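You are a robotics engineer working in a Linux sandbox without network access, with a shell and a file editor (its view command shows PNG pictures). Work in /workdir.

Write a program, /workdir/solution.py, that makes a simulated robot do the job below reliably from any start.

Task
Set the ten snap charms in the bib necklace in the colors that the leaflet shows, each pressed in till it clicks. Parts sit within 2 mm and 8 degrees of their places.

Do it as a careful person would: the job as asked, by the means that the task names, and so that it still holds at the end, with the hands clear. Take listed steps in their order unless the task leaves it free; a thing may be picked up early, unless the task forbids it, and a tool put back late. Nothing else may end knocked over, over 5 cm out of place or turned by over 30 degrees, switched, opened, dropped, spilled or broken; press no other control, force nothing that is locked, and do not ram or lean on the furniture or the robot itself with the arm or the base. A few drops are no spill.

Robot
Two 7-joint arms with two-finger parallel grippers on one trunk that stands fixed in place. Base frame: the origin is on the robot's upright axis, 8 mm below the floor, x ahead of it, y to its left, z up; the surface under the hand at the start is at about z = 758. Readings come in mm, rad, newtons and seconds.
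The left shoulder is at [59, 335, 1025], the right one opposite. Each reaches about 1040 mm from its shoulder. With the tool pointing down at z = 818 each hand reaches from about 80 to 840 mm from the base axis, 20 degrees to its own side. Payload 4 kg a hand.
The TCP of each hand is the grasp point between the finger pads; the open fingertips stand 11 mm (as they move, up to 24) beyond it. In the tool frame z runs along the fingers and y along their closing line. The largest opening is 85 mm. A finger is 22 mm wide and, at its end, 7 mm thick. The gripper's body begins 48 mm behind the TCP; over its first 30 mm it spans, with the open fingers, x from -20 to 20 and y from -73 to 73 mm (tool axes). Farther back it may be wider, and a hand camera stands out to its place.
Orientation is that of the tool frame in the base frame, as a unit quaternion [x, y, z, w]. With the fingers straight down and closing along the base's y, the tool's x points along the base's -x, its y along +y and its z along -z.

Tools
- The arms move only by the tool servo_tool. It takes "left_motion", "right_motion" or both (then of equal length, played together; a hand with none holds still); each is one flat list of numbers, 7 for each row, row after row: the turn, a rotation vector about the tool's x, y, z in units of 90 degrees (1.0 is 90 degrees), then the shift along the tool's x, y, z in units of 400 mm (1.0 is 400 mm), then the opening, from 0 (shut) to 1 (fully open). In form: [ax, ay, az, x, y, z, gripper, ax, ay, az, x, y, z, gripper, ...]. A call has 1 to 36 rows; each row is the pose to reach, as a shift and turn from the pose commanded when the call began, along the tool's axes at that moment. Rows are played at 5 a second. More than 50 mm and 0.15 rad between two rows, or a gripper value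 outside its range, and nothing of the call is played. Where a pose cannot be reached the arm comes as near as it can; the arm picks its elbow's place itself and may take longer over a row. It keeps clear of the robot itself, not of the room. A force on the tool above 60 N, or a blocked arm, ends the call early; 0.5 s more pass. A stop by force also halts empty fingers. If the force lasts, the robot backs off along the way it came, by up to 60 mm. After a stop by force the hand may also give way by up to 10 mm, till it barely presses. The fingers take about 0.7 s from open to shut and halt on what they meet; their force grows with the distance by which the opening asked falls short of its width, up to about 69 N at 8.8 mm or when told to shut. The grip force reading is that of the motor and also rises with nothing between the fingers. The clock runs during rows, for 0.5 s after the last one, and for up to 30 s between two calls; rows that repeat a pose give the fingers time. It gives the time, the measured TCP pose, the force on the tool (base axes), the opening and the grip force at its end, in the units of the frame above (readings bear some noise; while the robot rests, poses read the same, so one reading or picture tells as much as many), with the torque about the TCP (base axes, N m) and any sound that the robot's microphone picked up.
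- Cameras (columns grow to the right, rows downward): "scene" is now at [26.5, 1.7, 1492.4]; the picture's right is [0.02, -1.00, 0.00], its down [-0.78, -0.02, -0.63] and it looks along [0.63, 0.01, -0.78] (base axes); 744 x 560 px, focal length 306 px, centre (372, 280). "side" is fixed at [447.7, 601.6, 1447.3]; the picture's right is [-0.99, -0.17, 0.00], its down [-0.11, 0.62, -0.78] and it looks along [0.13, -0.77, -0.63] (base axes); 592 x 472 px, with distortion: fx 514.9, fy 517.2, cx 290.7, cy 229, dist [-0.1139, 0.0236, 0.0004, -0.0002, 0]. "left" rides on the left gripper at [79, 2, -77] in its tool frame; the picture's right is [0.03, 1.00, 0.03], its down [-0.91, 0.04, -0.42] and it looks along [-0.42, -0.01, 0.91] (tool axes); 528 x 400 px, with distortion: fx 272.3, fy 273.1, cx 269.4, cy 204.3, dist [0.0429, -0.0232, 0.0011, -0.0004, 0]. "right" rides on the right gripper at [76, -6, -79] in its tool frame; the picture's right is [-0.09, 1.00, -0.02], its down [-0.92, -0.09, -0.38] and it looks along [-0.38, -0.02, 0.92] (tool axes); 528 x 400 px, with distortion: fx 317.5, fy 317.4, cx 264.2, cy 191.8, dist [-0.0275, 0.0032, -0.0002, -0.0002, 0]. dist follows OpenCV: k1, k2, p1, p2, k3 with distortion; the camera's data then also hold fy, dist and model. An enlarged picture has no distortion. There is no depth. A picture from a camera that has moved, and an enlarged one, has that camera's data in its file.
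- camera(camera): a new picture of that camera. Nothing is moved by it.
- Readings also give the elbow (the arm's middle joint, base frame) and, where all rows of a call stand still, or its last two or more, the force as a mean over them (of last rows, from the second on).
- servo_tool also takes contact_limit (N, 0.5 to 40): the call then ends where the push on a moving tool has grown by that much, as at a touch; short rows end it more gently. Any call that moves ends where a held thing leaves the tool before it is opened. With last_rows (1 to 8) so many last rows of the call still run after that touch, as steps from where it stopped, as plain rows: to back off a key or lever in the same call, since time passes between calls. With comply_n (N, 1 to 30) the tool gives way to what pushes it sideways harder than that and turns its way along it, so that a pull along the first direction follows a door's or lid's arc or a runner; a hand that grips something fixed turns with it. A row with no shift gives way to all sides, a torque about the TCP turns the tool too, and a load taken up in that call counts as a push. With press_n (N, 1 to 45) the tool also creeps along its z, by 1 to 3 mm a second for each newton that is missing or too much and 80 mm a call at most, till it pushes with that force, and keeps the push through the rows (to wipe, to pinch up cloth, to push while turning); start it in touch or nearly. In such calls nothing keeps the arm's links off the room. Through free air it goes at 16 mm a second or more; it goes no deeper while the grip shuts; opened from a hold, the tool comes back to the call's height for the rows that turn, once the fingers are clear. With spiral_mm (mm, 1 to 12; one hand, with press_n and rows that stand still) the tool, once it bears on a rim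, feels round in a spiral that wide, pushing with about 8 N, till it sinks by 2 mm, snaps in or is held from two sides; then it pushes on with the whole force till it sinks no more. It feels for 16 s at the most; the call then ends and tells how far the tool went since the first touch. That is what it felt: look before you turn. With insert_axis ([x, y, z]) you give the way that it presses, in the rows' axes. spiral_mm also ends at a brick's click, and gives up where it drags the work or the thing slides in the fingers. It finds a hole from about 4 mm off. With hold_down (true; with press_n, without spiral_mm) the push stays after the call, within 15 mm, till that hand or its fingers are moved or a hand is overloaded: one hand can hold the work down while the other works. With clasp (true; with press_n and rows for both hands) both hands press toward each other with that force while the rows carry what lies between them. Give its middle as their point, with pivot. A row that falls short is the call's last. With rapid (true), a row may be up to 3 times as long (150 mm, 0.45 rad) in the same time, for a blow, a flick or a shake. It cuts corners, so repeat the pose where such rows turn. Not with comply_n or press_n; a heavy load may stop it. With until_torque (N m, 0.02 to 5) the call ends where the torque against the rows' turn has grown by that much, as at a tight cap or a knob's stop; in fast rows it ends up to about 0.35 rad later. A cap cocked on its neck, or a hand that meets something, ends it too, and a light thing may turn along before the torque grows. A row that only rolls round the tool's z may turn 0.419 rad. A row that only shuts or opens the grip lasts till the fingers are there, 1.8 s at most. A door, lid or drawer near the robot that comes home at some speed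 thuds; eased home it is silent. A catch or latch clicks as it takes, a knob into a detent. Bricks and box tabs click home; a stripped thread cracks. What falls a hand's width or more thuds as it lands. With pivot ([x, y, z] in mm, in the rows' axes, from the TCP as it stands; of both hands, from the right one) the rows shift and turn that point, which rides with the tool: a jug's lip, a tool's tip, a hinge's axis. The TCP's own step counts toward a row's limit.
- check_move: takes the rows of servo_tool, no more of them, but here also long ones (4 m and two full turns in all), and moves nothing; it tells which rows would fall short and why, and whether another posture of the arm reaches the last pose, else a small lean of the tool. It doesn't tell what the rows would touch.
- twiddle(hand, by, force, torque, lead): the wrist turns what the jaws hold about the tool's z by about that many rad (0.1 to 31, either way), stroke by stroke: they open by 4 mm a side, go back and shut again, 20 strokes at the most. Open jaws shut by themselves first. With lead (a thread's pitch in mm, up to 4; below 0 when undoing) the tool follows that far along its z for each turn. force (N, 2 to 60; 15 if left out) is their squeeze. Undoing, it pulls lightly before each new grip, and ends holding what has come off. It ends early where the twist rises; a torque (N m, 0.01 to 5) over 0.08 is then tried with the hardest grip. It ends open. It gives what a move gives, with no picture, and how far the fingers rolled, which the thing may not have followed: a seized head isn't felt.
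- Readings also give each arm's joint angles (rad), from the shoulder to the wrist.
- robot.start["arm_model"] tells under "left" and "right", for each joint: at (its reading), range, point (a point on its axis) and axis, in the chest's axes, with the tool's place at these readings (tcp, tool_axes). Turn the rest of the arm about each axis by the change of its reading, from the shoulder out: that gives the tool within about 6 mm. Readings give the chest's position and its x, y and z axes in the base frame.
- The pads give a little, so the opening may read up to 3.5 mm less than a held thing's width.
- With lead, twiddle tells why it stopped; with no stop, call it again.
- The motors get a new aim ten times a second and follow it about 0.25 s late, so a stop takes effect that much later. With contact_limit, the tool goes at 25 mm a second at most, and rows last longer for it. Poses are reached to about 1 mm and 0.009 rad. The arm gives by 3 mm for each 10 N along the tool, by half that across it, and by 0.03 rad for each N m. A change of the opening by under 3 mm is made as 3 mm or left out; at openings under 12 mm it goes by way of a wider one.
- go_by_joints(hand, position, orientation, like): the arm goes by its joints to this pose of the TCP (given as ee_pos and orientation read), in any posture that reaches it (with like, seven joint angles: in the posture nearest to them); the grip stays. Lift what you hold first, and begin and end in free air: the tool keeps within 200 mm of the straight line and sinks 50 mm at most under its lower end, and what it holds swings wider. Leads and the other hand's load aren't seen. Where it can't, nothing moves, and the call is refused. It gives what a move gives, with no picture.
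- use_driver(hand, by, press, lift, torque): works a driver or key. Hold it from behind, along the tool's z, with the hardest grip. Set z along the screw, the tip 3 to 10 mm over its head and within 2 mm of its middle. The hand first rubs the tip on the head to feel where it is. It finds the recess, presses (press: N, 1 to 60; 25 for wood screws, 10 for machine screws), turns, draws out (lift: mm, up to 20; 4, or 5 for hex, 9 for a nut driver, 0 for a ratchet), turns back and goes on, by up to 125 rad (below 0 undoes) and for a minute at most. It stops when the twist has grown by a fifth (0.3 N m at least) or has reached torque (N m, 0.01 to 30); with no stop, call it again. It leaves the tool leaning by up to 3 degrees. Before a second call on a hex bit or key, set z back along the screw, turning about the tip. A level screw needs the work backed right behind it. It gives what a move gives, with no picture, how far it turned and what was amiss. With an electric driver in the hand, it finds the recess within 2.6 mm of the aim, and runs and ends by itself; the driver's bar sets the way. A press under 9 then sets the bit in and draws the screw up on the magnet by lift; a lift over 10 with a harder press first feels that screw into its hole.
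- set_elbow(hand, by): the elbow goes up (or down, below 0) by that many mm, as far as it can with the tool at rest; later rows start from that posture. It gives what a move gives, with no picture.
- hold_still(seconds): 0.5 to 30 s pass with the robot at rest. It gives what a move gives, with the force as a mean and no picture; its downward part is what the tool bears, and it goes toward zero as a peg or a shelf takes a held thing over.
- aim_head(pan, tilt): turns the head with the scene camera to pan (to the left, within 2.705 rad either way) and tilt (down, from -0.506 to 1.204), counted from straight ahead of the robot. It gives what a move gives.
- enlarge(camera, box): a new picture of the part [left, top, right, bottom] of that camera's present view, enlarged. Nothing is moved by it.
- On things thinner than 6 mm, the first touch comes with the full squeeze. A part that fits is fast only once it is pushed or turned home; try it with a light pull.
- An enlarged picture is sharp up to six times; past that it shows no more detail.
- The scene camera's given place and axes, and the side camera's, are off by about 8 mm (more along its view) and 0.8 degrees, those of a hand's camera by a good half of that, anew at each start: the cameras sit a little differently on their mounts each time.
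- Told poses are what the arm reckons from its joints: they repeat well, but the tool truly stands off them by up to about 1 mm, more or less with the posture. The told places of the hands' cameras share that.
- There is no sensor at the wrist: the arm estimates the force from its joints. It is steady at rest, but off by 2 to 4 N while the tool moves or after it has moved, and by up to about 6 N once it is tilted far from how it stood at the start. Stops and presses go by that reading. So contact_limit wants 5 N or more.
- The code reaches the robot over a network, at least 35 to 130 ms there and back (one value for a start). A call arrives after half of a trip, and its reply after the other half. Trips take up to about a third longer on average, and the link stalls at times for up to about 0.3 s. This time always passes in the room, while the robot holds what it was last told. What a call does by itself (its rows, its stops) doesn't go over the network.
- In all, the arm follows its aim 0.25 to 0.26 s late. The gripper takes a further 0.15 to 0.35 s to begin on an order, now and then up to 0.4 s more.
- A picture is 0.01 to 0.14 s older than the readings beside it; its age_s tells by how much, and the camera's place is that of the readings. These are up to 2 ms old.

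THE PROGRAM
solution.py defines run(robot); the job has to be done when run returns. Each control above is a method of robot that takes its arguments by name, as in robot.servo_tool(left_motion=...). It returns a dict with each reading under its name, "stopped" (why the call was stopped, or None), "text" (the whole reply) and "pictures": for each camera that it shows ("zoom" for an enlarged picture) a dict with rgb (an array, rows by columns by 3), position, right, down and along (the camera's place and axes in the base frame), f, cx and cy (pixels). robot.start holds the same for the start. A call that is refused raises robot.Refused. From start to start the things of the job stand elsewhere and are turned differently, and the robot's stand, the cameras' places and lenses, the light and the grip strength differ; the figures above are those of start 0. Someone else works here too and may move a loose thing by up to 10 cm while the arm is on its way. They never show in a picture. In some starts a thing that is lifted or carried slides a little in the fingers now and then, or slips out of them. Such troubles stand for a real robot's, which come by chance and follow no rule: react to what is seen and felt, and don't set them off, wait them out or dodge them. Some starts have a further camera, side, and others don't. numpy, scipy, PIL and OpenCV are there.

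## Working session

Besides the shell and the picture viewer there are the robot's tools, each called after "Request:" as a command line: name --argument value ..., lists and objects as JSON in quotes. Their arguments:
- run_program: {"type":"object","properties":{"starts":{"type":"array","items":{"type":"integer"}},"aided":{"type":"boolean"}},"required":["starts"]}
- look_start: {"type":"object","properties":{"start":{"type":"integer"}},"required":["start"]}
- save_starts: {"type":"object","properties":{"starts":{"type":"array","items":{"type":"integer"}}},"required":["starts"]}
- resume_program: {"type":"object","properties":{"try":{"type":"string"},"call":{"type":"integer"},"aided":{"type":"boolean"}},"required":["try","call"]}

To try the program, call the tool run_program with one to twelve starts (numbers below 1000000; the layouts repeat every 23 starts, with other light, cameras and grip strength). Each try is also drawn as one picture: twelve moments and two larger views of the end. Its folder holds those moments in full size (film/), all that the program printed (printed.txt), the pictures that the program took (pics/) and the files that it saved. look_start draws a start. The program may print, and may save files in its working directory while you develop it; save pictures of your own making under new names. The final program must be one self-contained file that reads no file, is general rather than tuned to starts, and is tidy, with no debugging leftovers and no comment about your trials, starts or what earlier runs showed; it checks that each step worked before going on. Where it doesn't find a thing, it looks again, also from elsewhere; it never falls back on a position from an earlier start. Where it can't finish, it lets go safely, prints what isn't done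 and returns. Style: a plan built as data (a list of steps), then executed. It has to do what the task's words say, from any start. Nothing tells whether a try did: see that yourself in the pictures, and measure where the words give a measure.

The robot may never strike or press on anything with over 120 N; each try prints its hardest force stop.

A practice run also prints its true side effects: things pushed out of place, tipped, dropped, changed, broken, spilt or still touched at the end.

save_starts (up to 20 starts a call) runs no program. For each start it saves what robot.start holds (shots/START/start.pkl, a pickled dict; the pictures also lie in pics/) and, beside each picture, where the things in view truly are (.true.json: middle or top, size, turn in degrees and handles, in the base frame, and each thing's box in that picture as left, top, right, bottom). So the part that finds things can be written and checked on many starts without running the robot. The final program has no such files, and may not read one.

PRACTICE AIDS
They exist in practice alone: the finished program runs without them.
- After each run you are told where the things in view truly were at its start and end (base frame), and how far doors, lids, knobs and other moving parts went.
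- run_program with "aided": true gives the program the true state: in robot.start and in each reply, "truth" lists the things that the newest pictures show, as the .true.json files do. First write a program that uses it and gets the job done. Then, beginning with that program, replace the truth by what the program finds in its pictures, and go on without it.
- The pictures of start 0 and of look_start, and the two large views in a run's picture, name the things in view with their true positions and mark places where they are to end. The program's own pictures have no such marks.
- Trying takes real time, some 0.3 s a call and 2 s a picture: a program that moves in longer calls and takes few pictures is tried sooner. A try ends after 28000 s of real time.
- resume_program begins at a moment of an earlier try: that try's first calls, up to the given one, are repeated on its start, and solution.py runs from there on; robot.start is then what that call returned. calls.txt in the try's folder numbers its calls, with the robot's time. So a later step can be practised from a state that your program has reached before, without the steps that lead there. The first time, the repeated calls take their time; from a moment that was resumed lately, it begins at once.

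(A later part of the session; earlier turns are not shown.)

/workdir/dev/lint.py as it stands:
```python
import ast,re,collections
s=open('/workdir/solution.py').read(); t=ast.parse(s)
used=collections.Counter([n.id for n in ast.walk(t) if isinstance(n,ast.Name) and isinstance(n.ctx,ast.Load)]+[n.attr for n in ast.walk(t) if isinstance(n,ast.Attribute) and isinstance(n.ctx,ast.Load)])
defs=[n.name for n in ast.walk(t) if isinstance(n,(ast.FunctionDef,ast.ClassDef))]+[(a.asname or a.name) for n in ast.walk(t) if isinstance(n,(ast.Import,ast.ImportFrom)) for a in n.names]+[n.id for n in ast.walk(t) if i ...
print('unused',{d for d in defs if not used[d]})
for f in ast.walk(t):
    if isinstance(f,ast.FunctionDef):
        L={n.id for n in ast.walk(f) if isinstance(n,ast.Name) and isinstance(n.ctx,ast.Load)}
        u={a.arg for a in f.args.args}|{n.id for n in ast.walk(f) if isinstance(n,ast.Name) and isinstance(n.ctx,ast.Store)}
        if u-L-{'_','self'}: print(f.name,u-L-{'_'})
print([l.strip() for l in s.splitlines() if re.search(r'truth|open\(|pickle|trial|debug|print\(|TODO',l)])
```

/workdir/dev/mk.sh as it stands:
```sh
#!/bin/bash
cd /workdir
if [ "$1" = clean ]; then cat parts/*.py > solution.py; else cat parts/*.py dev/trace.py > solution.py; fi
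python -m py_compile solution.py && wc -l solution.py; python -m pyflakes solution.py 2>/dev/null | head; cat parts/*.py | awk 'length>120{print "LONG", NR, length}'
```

```bash
cd /workdir && cat parts/c_vision.py parts/d_charms.py
```

```text
# ---------------------------------------------------------------- colours

COLOURS = {'yellow': (0.19, 0.24), 'teal': (-0.26, 0.035), 'blue': (-0.21, -0.21), 'purple': (0.0, -0.23),
           'pink': (0.14, -0.065), 'red': (0.40, -0.02)}
# A charm's side is lit by the desk and takes on its hue: there, pink can hardly be told from red.
FAMILIES = {('yellow',): [COLOURS['yellow'], (0.09, 0.14)],
            ('teal',): [COLOURS['teal'], (-0.16, 0.05)],
            ('blue',): [COLOURS['blue'], (-0.13, -0.17)],
            ('purple',): [COLOURS['purple'], (0.11, -0.21)],
            ('pink', 'red'): [(0.08, -0.05), COLOURS['pink'], (0.27, -0.05), COLOURS['red']],
            ('wood',): [(0.3, 0.17), (0.42, 0.13), (0.18, 0.09)],
            ('grey',): [(0.005, 0.01)]}
FELT = np.array([0.985, 0.995, 1.02])


def blur(layer, sigma):
    return cv2.GaussianBlur(np.asarray(layer, np.float32), (0, 0), sigma)


def ramp(value, start, end):
    return np.clip((np.float32(value) - start) / (end - start), 0, 1)


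def morph(mask, operation, width):
    kernel = cv2.getStructuringElement(cv2.MORPH_ELLIPSE, (int(width) | 1,) * 2)
    return cv2.morphologyEx(mask.astype(np.uint8), operation, kernel)


def shades(rgb):
    """Two measures of tint that don't depend on brightness, and the logarithm of the brightness."""
    red, green, blue = np.moveaxis(np.asarray(rgb, np.float32) + 2, -1, 0)
    total = red + green + blue
    return np.stack([(red - (green + blue) / 2) / total, 0.866 * (green - blue) / total, np.log(total)], -1)


def tint_misfit(shade, tints):
    """Squared distance from the nearest of the tints; paler or deeper counts for less than another hue."""
    misfits = []
    for x, y in tints:
        depth = math.hypot(x, y)
        deeper = (shade[..., 0] * x + shade[..., 1] * y) / depth - depth
        aside = (shade[..., 1] * x - shade[..., 0] * y) / depth
        misfits.append((deeper / (0.025 + 0.17 * depth)) ** 2 + (aside / (0.025 + 0.04 * depth)) ** 2)
    return np.min(misfits, axis=0)


def family_of(colour):
    return next((family for family in FAMILIES if colour in family), ())


def family_shares(shade):
    misfits = np.array([tint_misfit(shade, tints) for tints in FAMILIES.values()])
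    odds = np.exp((misfits.min(0) - misfits) / 2)
    return {family: share for family, share in zip(FAMILIES, odds / odds.sum(0)) if family[0] in COLOURS}


def name_colour(shade, among=COLOURS):
    return min(among, key=lambda colour: tint_misfit(shade, [COLOURS[colour]]))


def unlike_desk(shade, wood, reach, keep_out=None):
    """By how many of its own spreads each pixel differs from the desk within about `reach` pixels."""
    small = np.ascontiguousarray(shade[2::4, 2::4])
    likely = norm(small[..., :2] - wood) < 0.4 * norm(wood)
    bare = likely = likely if keep_out is None else likely & ~keep_out[2::4, 2::4]
    if bare.mean() < 0.1:
        return norm(shade[..., :2] - wood) / 0.02
    for _ in range(4):
        usual = ((blur(small * bare[..., None], reach / 4) + 0.02 * small[bare].mean(0))
                 / (blur(bare, reach / 4)[..., None] + 0.02))
        spread = np.cov((small - usual)[bare].T) + np.diag([0.006, 0.006, 0.15]) ** 2
        whiten = np.linalg.cholesky(np.linalg.inv(spread)).astype(np.float32)
        bare = likely & (norm((small - usual) @ whiten) < 2.5)
    return norm((shade - cv2.resize(usual, shade.shape[1::-1])) @ whiten)


def grid(centre, half, step):
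    """Points on the level of `centre`: columns run along x, rows along y."""
    x, y = np.meshgrid(*(np.arange(-(h // step), h // step + 1) * step for h in np.broadcast_to(half, 2)))
    return centre + np.stack([x, y, 0 * x], -1)


def typical(picture, points, chosen):
    values, seen = picture.sample(points, blur(picture.rgb, 1.5))
    return np.median(values[seen & chosen], axis=0)


def white_balance(picture, board):
    """Gains that give the board's felt its own, nearly neutral grey."""
    points = grid(board.centre, 130, 3)
    from_sockets = norm(points[..., None, :] - board.sockets).min(-1)
    felt = typical(picture, points, (board.beside(points) < -12) & (from_sockets > 22)) / FELT
    return felt.mean() / felt


def desk_tint(pictures, centre, half):
    samples = [picture.sample(grid(centre, half, 5)) for picture in pictures]
    tints = shades(np.concatenate([values[seen] for values, seen in samples]))[:, :2]
    return np.median(tints[norm(tints) >= min(0.12, norm(tints).max())], axis=0)


# ---------------------------------------------------------------- fitting outlines

class Evidence:
    """A layer that is +1 on a thing and -1 beside it; sums it inside many outlines at once."""

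    def __init__(self, layer):
        self.sums = (np.cumsum(layer, axis=1) - layer / 2).astype(np.float32)

    def inside(self, outlines):
        ahead = np.roll(outlines, -1, axis=1)
        middle, rise = (outlines + ahead) / 2, (ahead - outlines)[..., 1]
        sense = np.sign(np.sum(middle[..., 0] * rise, 1))
        return sense * np.sum(rise * read_at(self.sums, middle, cv2.BORDER_REPLICATE), 1)


def climb(score, starts, steps, rounds):
    """Hill-climbs from each start; gives the ends and their scores, best first."""
    now = np.array(starts, float)
    moves = np.vstack([np.zeros(len(steps)), np.diag(steps), -np.diag(steps)])
    size, every = np.ones(len(now)), np.arange(len(now))
    for _ in range(rounds):
        tries = now[:, None] + size[:, None, None] * moves
        values = score(tries.reshape(-1, len(steps))).reshape(len(now), -1)
        gains = np.maximum(values - values[:, :1], 0)
        blend = now + size[:, None] * (gains / np.maximum(gains.max(1, keepdims=True), 1e-12)) @ moves
        tries, values = np.concatenate([tries, blend[:, None]], 1), np.column_stack([values, score(blend)])
        best = values.argmax(1)
        now, size = tries[every, best], np.where(best == 0, size / 2, size)
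    order = np.argsort(-values.max(1))
    return now[order], values.max(1)[order]


# ---------------------------------------------------------------- the board and the holder

def find_board(picture, centre, half, scale, yaws):
    """The grey rectangle with the necklace's figure on it, to about a centimetre; None if there is none."""
    points = grid(centre, half, 3)
    rgb, seen = picture.sample(points, blur(picture.rgb, 0.7))
    grey = np.clip(rgb.mean(-1), 0, 255)
    felt = (seen & (norm(shades(rgb)[..., :2]) < 0.14) & (grey < 0.75 * np.percentile(grey, 99))
            & (grey < 1.25 * morph(grey, cv2.MORPH_OPEN, 9))).astype(np.float32)
    patch = grid(np.zeros(3), 180, 3) / scale
    edge = box_distance(patch[..., :2] - BOARD_MIDDLE, BOARD_HALF)
    chain = np.where(patch[..., 1] > 35, np.abs(norm((patch[..., :2] - [0, 53]) / [63, 53]) - 1) * 58, 99)
    metal = np.minimum(norm(patch[..., None, :] - LATTICE).min(-1) - 12, chain - 4)
    parts = ((edge < -4) & (metal > 5), 1.0), (metal < 0, -0.5), ((edge > 8) & (edge < 25), -0.5)
    figure = sum(weight * part / part.sum() for part, weight in parts).astype(np.float32)
    best, found = 0.35, None
    for yaw in yaws:
        spin = cv2.getRotationMatrix2D((len(figure) // 2,) * 2, -yaw, 1)
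        match = cv2.filter2D(felt, -1, cv2.warpAffine(figure, spin, figure.shape), borderType=cv2.BORDER_CONSTANT)
        _, value, _, (column, row) = cv2.minMaxLoc(match)
        if value > best:
            best, found = value, Board(points[row, column], float(yaw), scale)
    return found


def spot_sockets(picture, board, half=110):
    """Middles of the empty sockets in view (bright discs with a dark hole), on the board's level."""
    step = 0.4
    points = grid(board.holes.mean(0), half, step)
    grey, seen = picture.sample(points, np.log(blur(picture.rgb.mean(-1), 0.6) + 25))
    matt = cv2.morphologyEx(grey, cv2.MORPH_OPEN, cv2.getStructuringElement(cv2.MORPH_ELLIPSE, (7, 7)))
    radius = norm(grid(np.zeros(3), 12.8 * board.scale, step)) / board.scale
    disc = np.interp(radius, [2.2, 3.4, 10.0, 11.4], [-1.0, 1.0, 1.0, 0.4]).astype(np.float32)
    match = np.nan_to_num(cv2.matchTemplate(matt, disc, cv2.TM_CCOEFF_NORMED, mask=np.float32(radius < 12.8)),
                          posinf=0, neginf=0)
    match = np.pad(match, len(disc) // 2) * morph(seen, cv2.MORPH_ERODE, len(disc) - 4)
    peaks = (match > 0.68) & (match == cv2.dilate(match, np.ones(disc.shape, np.uint8)))
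    found = []
    for row, column in np.argwhere(peaks):
        lines = match[row, column - 1:column + 2], match[row - 1:row + 2, column]
        shift = [(after - before) / (2 * (2 * top - before - after) + 1e-9) for before, top, after in lines]
        if min(line.min() for line in lines) > 0:
            found.append(points[row, column] + step * np.append(shift, 0))
    return np.reshape(found, (-1, 3))


def name_sockets(spots, board, empty, within):
    """{socket number: spot} for the shift of the board, up to `within`, that explains most spots."""
    gaps = spots[:, None] - board.holes[empty]
    named = {}
    for shift in sorted(gaps[norm(gaps) < within], key=norm):
        pairs = {empty[k]: spots[i] for i, k in np.argwhere(norm(gaps - shift) < 12)}
        if len(pairs) > len(named):
            named = pairs
    return named


def settle_board(board, named):
    """The board, shifted and turned onto the named sockets."""
    def moved(x):
        return Board(board.centre + [x[0], x[1], 0], board.yaw + x[2], board.scale)

    def misses(x):
        return np.append((moved(x).holes[list(named)] - list(named.values())).ravel(), 0.05 * x[2])

    return moved(least_squares(misses, np.zeros(3), loss='soft_l1', f_scale=0.4).x)


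def calibrate(sightings, board, doubt, board_known):
    """From (picture, points or socket numbers, pixels): the camera's error on its mount, and the board.

    `doubt` is the likely size of that error. Each picture's place may also be off by a little of its own.
    """
    def placed(x):
        return board if board_known else Board(board.centre + x[6:9], board.yaw + x[9], board.scale + x[10] / 100)

    def misses(x):
        holes, rows = placed(x).holes, []
        for (picture, numbers, pixels), own in zip(sightings, x[11:].reshape(-1, 3)):
            picture.correct(x[:6] * doubt)
            points = holes[numbers] + 0.4 * own
            rows.append((picture.on_level(pixels, points[0, 2]) - points)[:, :2].ravel() / 0.15)
        return np.concatenate(rows + [x[:6], x[6:11] / 100, x[11:]])

    fit = least_squares(misses, np.zeros(11 + 3 * len(sightings)))
    fit = least_squares(misses, fit.x, loss='soft_l1', f_scale=2)
    return fit.x[:6] * doubt, placed(fit.x), float(np.sqrt(np.mean(fit.fun ** 2)))


def find_holder(picture, centre, half, board):
    """The white plate beside the board that the charms came on; None if there is none."""
    shade = shades(blur(picture.rgb, 0.7))
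    felt = shades(typical(picture, grid(board.centre, 130, 5), board.beside(grid(board.centre, 130, 5)) < 0))
    white = ramp(norm(shade[..., :2]), 0.16, 0.06) * (shade[..., 2] > felt[2])
    points = grid(np.append(centre[:2], board.desk + PLATE_HEIGHT), half, 1)
    top, seen = picture.sample(points, white)
    plate = np.minimum(top, picture.sample(points - PLATE_HEIGHT * UP, white)[0]) * seen * (board.beside(points) > 0)
    evidence = Evidence(2 * plate - 0.8)
    corners = np.array([[1, 1], [-1, 1], [-1, -1], [1, -1], [1, 1]])
    rim = np.concatenate([np.linspace(a, b, 40, endpoint=False) for a, b in zip(corners, corners[1:])])

    def score(x):
        flat = (rim[:, 0] * x[:, 3:4] + 1j * rim[:, 1] * x[:, 4:5]) * np.exp(1j * np.radians(x[:, 2:3]))
        return evidence.inside(x[:, None, :2] + np.stack([flat.real, flat.imag], -1))

    solid = morph(morph(plate > 0.5, cv2.MORPH_CLOSE, 9), cv2.MORPH_OPEN, 9)
    found = []
    for outline in cv2.findContours(solid, cv2.RETR_EXTERNAL, cv2.CHAIN_APPROX_SIMPLE)[0]:
        middle, sides, yaw = cv2.minAreaRect(outline)
        if 150 < max(sides) < 270 and 60 < min(sides) < 140:
            start = [*middle, yaw + 90 * (sides[1] > sides[0]), max(sides) / 2, min(sides) / 2]
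            (x,), (value,) = climb(score, [start], [2, 2, 2, 2, 2], 40)
            if value > 2 * x[3] * x[4] and 1.7 < x[3] / x[4] < 3.1:
                found.append(Holder(points[0, 0] + [x[0], x[1], 0], x[2], x[3:]))
    return min(found, key=lambda holder: norm(holder.centre - board.centre), default=None)


# ---------------------------------------------------------------- the charms

def colour_layers(picture, wood, pixels_per_mm, keep_out=None):
    """For each family of colours, how surely each pixel belongs to it and isn't desk."""
    shade = shades(blur(picture.rgb, max(0.7, 0.2 * pixels_per_mm)))
    foreign = ramp(unlike_desk(shade, wood, 30 * pixels_per_mm, keep_out), 2.5, 5)
    return {family: share * foreign for family, share in family_shares(shade).items()}, shade


def edge_layer(shade, per_mm):
    """For each pixel, how clear an edge there is, as a vector at twice the angle of the edge."""
    smooth = blur(shade * [1, 1, 0.15], 0.15 * per_mm)
    slope = cv2.Sobel(smooth, -1, 0, 1) - 1j * cv2.Sobel(smooth, -1, 1, 0)
    power = cv2.dilate(np.sum(np.abs(slope) ** 2, -1), np.ones((int(0.8 * per_mm) | 1,) * 2, np.uint8))
    doubled = np.sum(slope ** 2, -1) / (power + 2 * np.median(power) + (0.1 / per_mm) ** 2)
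    return np.float32(np.stack([doubled.real, doubled.imag], -1))


def outlines(picture, centres, axes, scale):
    """For charms with these centres and axes, in pixels: the coloured cap's outline and the visible metal rim."""
    view = unit(picture.place - centres)
    facing = np.sum(view * axes, -1, keepdims=True)
    front = unit(view - facing * axes + 1e-6 * picture.axes[:, 0])
    half_turn = np.linspace(-1, 1, 21) * math.pi / 2
    cos, sin = np.cos(half_turn), np.sin(half_turn)
    foot = np.column_stack([cos, sin, np.ones_like(cos)]) * CAP_PROFILE[0, [0, 0, 1]]
    outward = np.stack([-facing * cos, 0 * facing - sin], -1)
    normal = np.stack([norm(outward), cos * np.sqrt(np.maximum(1 - facing ** 2, 0))], -1)
    rings = CAP_PROFILE[1:][(normal @ CAP_PROFILE[1:].T).argmax(-1)]
    dome = np.concatenate([unit(outward) * rings[..., :1], rings[..., 1:]], -1)
    arc = np.linspace(-1, 1, 37) * np.where(facing < 0, math.pi, (1 - facing ** 8) * math.pi / 2.5)
    rim = np.stack([CHARM_RADIUS * np.cos(arc), CHARM_RADIUS * np.sin(arc), 0 * arc - CHARM_HALF], -1)
    frames = scale * np.stack([front, np.cross(axes, front), axes], 1)
    cap, rim = (picture.pixel(centres[:, None] + local @ frames)
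                for local in (np.concatenate([np.broadcast_to(foot, dome.shape), dome], 1), rim))
    return np.stack([cap, (cap + np.roll(cap, -1, 1)) / 2], 2).reshape(len(centres), -1, 2), rim


class Sight:
    """A close picture of a charm, as evidence of where its coloured cap and its edges are."""

    def __init__(self, picture, near, colour, wood, scale):
        self.picture, self.scale = picture, scale
        self.per_mm = picture.per_mm(near)
        self.layers, self.shade = colour_layers(picture, wood, self.per_mm,
                                                keep_out=norm(picture.pixels - picture.pixel(near)) < 16 * self.per_mm)
        glare = ramp(picture.raw.max(-1), 215, 240) * ramp(norm(self.shade[..., :2]), 0.16, 0.11)
        self.expected = (self.layers.get(family_of(colour), 0) + np.maximum(sum(self.layers.values()), glare)) / 2
        self.edges = edge_layer(self.shade, self.per_mm)
        self.believe(self.expected, 0.9)

    def believe(self, layer, softness):
        self.layer = layer
        self.evidence = Evidence((2 * layer - 1) / self.per_mm ** 2)
        sigma = softness * self.per_mm
        self.ridges = blur(self.edges, sigma) * math.hypot(1, sigma / math.hypot(0.9, 0.15 * self.per_mm))

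    def edginess(self, lines):
        """For each line, how many mm of it run along an edge."""
        steps = np.diff(lines, axis=1) @ [1, 1j] + 1e-9
        ridge = read_at(self.ridges, (lines[:, 1:] + lines[:, :-1]) / 2) @ [1, -1j]
        return np.sum((ridge * steps ** 2).real / np.abs(steps), 1) / self.per_mm

    def score(self, centres, axes):
        cap, rim = outlines(self.picture, centres, axes, self.scale)
        return self.evidence.inside(cap) + 2 * self.edginess(cap) + 2.5 * self.edginess(rim)

    def depth_inside(self, centre, axis):
        """For each pixel, how many mm it lies inside the cap's outline (below 0: outside)."""
        mask = np.zeros(self.layer.shape, np.uint8)
        cap, _ = outlines(self.picture, centre[None], axis[None], self.scale)
        cv2.fillPoly(mask, np.round(cap).astype(np.int32), 1)
        inner, outer = (np.minimum(cv2.distanceTransform(part, cv2.DIST_L2, 3), 999) for part in (mask, 1 - mask))
        return (inner - outer) / self.per_mm

    def learn(self, centre, axis):
        """Tells cap from surroundings anew, by the shades that each has in this very picture."""
        depth = self.depth_inside(centre, axis)
        cap, around = (depth > 0.3) & (blur(self.expected, self.per_mm) > 0.2), (depth < -0.7) & (depth > -6)
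        layer = self.expected
        if cap.sum() > 15 * self.per_mm ** 2 and around.any():
            cells = np.array([100, 100, 12])
            index = np.clip((self.shade - [-0.6, -0.6, 3.5]) / [0.015, 0.012, 0.3], 0, cells - 1).astype(int)
            index = np.ravel_multi_index(np.moveaxis(index, -1, 0), cells)
            counts = [np.bincount(index[part], minlength=cells.prod()).reshape(cells) / part.sum()
                      for part in (cap, around)]
            on, off = (gaussian_filter(count, 0.8) + gaussian_filter(count, (3, 3, 1.5)) for count in counts)
            layer = (on / (on + off + 1e-6)).astype(np.float32).ravel()[index]
        self.believe(layer, 0.3)

    def agreement(self, centre, axis):
        """How much there is, and could be, of the cap's colour inside its outline and of edges along the lines."""
        depth, lines = self.depth_inside(centre, axis), outlines(self.picture, centre[None], axis[None], self.scale)
        union = (depth > 0).sum() + self.layer[(depth <= 0) & (depth > -4)].sum()
        unburnt = np.float32(morph(self.picture.raw.min(-1) < 235, cv2.MORPH_DILATE, self.per_mm))
        length = sum(np.sum(norm(np.diff(line, axis=1)) * read_at(unburnt, line[:, 1:])) for line in lines)
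        return np.array([[self.layer[depth > 0].sum(), sum(self.edginess(line)[0] for line in lines)],
                         [union + 1, length / self.per_mm]])

    def refind(self, charm):
        """The charm, shifted across the line of sight to where this picture has it."""
        across = np.linalg.svd((charm.centre - self.picture.place)[None])[2][1:]

        def score(x):
            return self.score(charm.centre + x @ across, np.tile(charm.axis, (len(x), 1))) - 0.1 * np.sum(x ** 2, 1)

        shifts, _ = climb(score, np.vstack([[0, 0], 4 * circle(6)]), [1.5, 1.5], 16)
        self.learn(charm.centre + shifts[0] @ across, charm.axis)
        centre = charm.centre + climb(score, shifts[:1], [0.5, 0.5], 12)[0][0] @ across
        return Charm(charm.colour, centre, charm.axis, trust_from(self.agreement(centre, charm.axis)))


def trust_from(agreement):
    return float(np.minimum(agreement[0] / agreement[1], 1) @ [0.35, 0.65])


def fit_charm(sights, near, reach, board, holder, known):
    """The unknown charm within `reach` of a place that best explains the sights, each of which may be a little off."""
    def own_centres(x):
        return [x[..., :3] + x[..., 6 + 2 * k:8 + 2 * k] @ sight.picture.axes[:, :2].T
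                for k, sight in enumerate(sights)]

    def afloat(centres, axes):
        return centres[:, 2] - floor_under(centres, board, holder) - board.scale * rest_height(axes[:, 2])

    def score(x):
        axes = unit(x[:, 3:6])
        steady = odds / (1 + ((angle_between(axes, UP)[:, None] - STEADY_TILTS) / 8) ** 2)
        taken = sum(norm(x[:, :2] - other.centre[:2]) < (14 if other.fast else 8) for other in neighbours)
        return (sum(sight.score(centres, axes) - 500 * taken for sight, centres in zip(sights, own_centres(x)))
                + steady.max(1) + 60 / (1 + (afloat(x[:, :3], axes) / 3.5) ** 4)
                - 0.1 * norm(x[:, :2] - near[:2]) ** 2 - 8 * np.sum(x[:, 6:] ** 2, 1))

    sights = [copy.copy(sight) for sight in sights]
    neighbours = [other for other in known if other.covers(near, 3 * reach)]
    odds = 30 + np.array([20, 0, 0, 0]) / len(sights) ** 2
    places, poses = grid(near, reach, 3).reshape(-1, 3), []
    for tilt in STEADY_TILTS:
        for yaw in range(0, 360, 30 if tilt % 180 else 360):
            axes = np.tile(turn('z', yaw) @ turn('y', tilt) @ UP, (len(places), 1))
            x = np.hstack([places - np.outer(afloat(places, axes), UP), axes, np.zeros((len(axes), 2 * len(sights)))])
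            poses.append(x[score(x).argmax()])
    steps = np.array([1.0] * 3 + [0.12] * 3 + [0.5] * 2 * len(sights))
    for softness in (0.9, 0.35):
        for sight in sights:
            sight.believe(sight.expected, softness)
        poses, _ = climb(score, poses, steps * softness, 7)
    for sight, centre in zip(sights, own_centres(poses[0])):
        sight.learn(centre, unit(poses[0, 3:6]))
    pose = climb(score, poses[:8], steps / 3, 15)[0][0]
    centres, axis = own_centres(pose), unit(pose[3:6])
    trust = trust_from(sum(sight.agreement(centre, axis) for sight, centre in zip(sights, centres)))
    caps = [sight.depth_inside(centre, axis) > 0 for sight, centre in zip(sights, centres)]
    family = max(sights[0].layers, key=lambda key: sum(s.layers[key][cap].sum() for s, cap in zip(sights, caps)))
    axis = next((steady for steady in (UP, -UP) if angle_between(axis, steady) < 12), axis)
    centre = np.mean(centres, axis=0)
    lit = grid(centre + board.scale * (axis + 6 * UP), 2, 0.5)
    shade = np.median([sight.picture.sample(lit, sight.shade)[0] for sight in sights], axis=(0, 1, 2))
    return Charm(name_colour(shade, family), centre, axis, trust)


def patches(mask, smallest):
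    """The pixels (column, row) of each connected patch."""
    count, labels, stats, _ = cv2.connectedComponentsWithStats(mask.astype(np.uint8))
    for k in range(1, count):
        left, top, width, height, area = stats[k]
        if area >= smallest:
            yield np.argwhere(labels[top:top + height, left:left + width] == k)[:, ::-1] + [left, top]


def likely_spots(picture, wood, board, holder):
    """(colour, place) of each small patch of a charm's colour, then of bare metal. Touching ones are taken apart."""
    rise = board.scale * (STUD_LENGTH + CHARM_HALF)
    rough = picture.per_mm(picture.on_level(picture.size / 2, board.desk))
    layers, shade = colour_layers(picture, wood, rough)
    # The wider opening frees a coloured patch from strips of shadow; the top hat frees metal from large grey things.
    masks = [(family[0], morph(layer > 0.5, cv2.MORPH_OPEN, max(3, width * rough)), 15)
             for width in (2, 7) for family, layer in layers.items()]
    on_desk = floor_under(picture.on_level(picture.pixels, board.desk + rise), board, holder) == board.desk
    metal = morph(norm(shade[..., :2]) < 0.1, cv2.MORPH_TOPHAT, 28 * rough) & on_desk
    masks.append((None, morph(metal, cv2.MORPH_OPEN, 9 * rough), 100))

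    def place(pixel):
        points = picture.on_level(pixel, board.desk + rise + np.arange(25.0, -1, -1)[:, None])
        return points[np.argmax(points[:, 2] - rise < floor_under(points, board, holder) + 0.5)]

    for colour, mask, smallest in masks:
        for patch in sorted(patches(mask, smallest * rough ** 2), key=len, reverse=True):
            per_mm = board.scale * picture.per_mm(place(patch.mean(0)))
            count = max(1, round(len(patch) / per_mm ** 2 / 225))
            if count <= 3 and per_mm > 0.6 and picture.shows(patch, 2).all():
                lengthwise = patch @ np.linalg.eigh(np.cov(patch.T))[1][:, 1]
                for pixels in np.array_split(patch[np.argsort(lengthwise)], count):
                    yield colour, place(pixels.mean(0))


def spot_charms(picture, wood, scene, known):
    """The charms in a picture of the desk, besides the known ones."""
    def is_free(place, charms, room):
        return scene.beside_clutter(place[None])[0] > -12 and not any(charm.covers(place, room) for charm in charms)

    board, found, charms = scene.board, [], []
    for colour, place in likely_spots(picture, wood, board, scene.holder):
        if is_free(place, known + [charm for charm in found if charm.trust > 0.8], 6):
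            sight = Sight(picture.around(place, 32), place, colour, wood, board.scale)
            found.append(fit_charm([sight], place, 9, board, scene.holder, known))
    for charm in sorted(found, key=lambda charm: -charm.trust):
        if charm.trust > 0.45 and is_free(charm.centre, known + charms, 13):
            charms.append(charm)
    return charms


# ---------------------------------------------------------------- the leaflet

def dots_on_dark(picture, across):
    """For each colour, which pixels have it inside a dark grey panel; `across` is a dot's largest size."""
    rgb = blur(picture.rgb, across / 25)
    shade = shades(rgb)
    dark = (norm(shade[..., :2]) < 0.1) & (rgb.mean(-1) < 0.55 * np.percentile(rgb.mean(-1), 98))
    panel = morph(morph(dark, cv2.MORPH_CLOSE, 2 * across), cv2.MORPH_ERODE, across / 2)
    vivid = panel * ramp(norm(shade[..., :2]), 0.06, 0.12)
    misfits = [tint_misfit(shade, map(COLOURS.get, family)) for family in FAMILIES if family[0] in COLOURS]
    return [vivid * (misfit == np.min(misfits, axis=0)) for misfit in misfits], shade


def panel_places(picture):
    """Pixels where dots of all the colours stand together on a dark ground, the likeliest first."""
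    across = picture.f / 50
    together = np.min([blur(layer, 1.2 * across) for layer in dots_on_dark(picture, across)[0]], axis=0)
    peaks = (together > 0.002) & (together == cv2.dilate(together, np.ones((int(4 * across),) * 2, np.uint8)))
    return sorted(np.argwhere(peaks)[:, ::-1], key=lambda pixel: -together[pixel[1], pixel[0]])


def read_panel(picture):
    """The colours, in the order of LATTICE, of a printed triangle of ten dots; None if none is in view."""
    across = picture.f / 50
    layers, shade = dots_on_dark(picture, across)
    dots = np.array([patch.mean(0) for layer in layers
                     for patch in patches(morph(layer > 0.5, cv2.MORPH_OPEN, across / 5), (across / 4) ** 2)
                     if len(patch) < across ** 2])
    weights = (LATTICE + UP) @ np.linalg.inv((LATTICE + UP)[[0, ROWS[0] - 1, -1]])
    triangles = [weights @ [left, right, apex] for left, right, apex in itertools.permutations(dots, 3)
                 if 1 < (right[0] - left[0]) / across < 5 and 1 < (apex[1] - max(left[1], right[1])) / across < 5]
    for nodes in sorted(triangles, key=lambda nodes: norm(nodes.mean(0) - picture.size / 2)):
        gaps = np.sort(norm(nodes[:, None] - dots).min(1))
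        if gaps[-2] < 0.05 * norm(nodes[0] - nodes[ROWS[0] - 1]):
            tints = np.median(read_at(shade, nodes[:, None] + across / 10 * circle(12)), axis=1)[:, :2]
            if norm(tints).min() > 0.06:
                vividness = np.median([norm(tint) / norm(COLOURS[name_colour(tint)]) for tint in tints])
                return [name_colour(tint / vividness) for tint in tints]
    return None
```

```bash
cd /workdir && dev/mk.sh clean && python dev/lint.py; md5sum solution.py; cp -r parts dev/parts_v6; grep -n -E "open\(|truth|pickle|TRACE|trace" solution.py | head
```

```text
1677 solution.py
unused {'_', 'run'}
["print(f'Setback in trying to {step.aim}: {complaint}')", "print('Not done: ' + '; '.join(undone) if undone else 'All ten charms have clicked into their sockets.')"]
1df8ed076cd655a24ddbcb7b217e340b  solution.py
```

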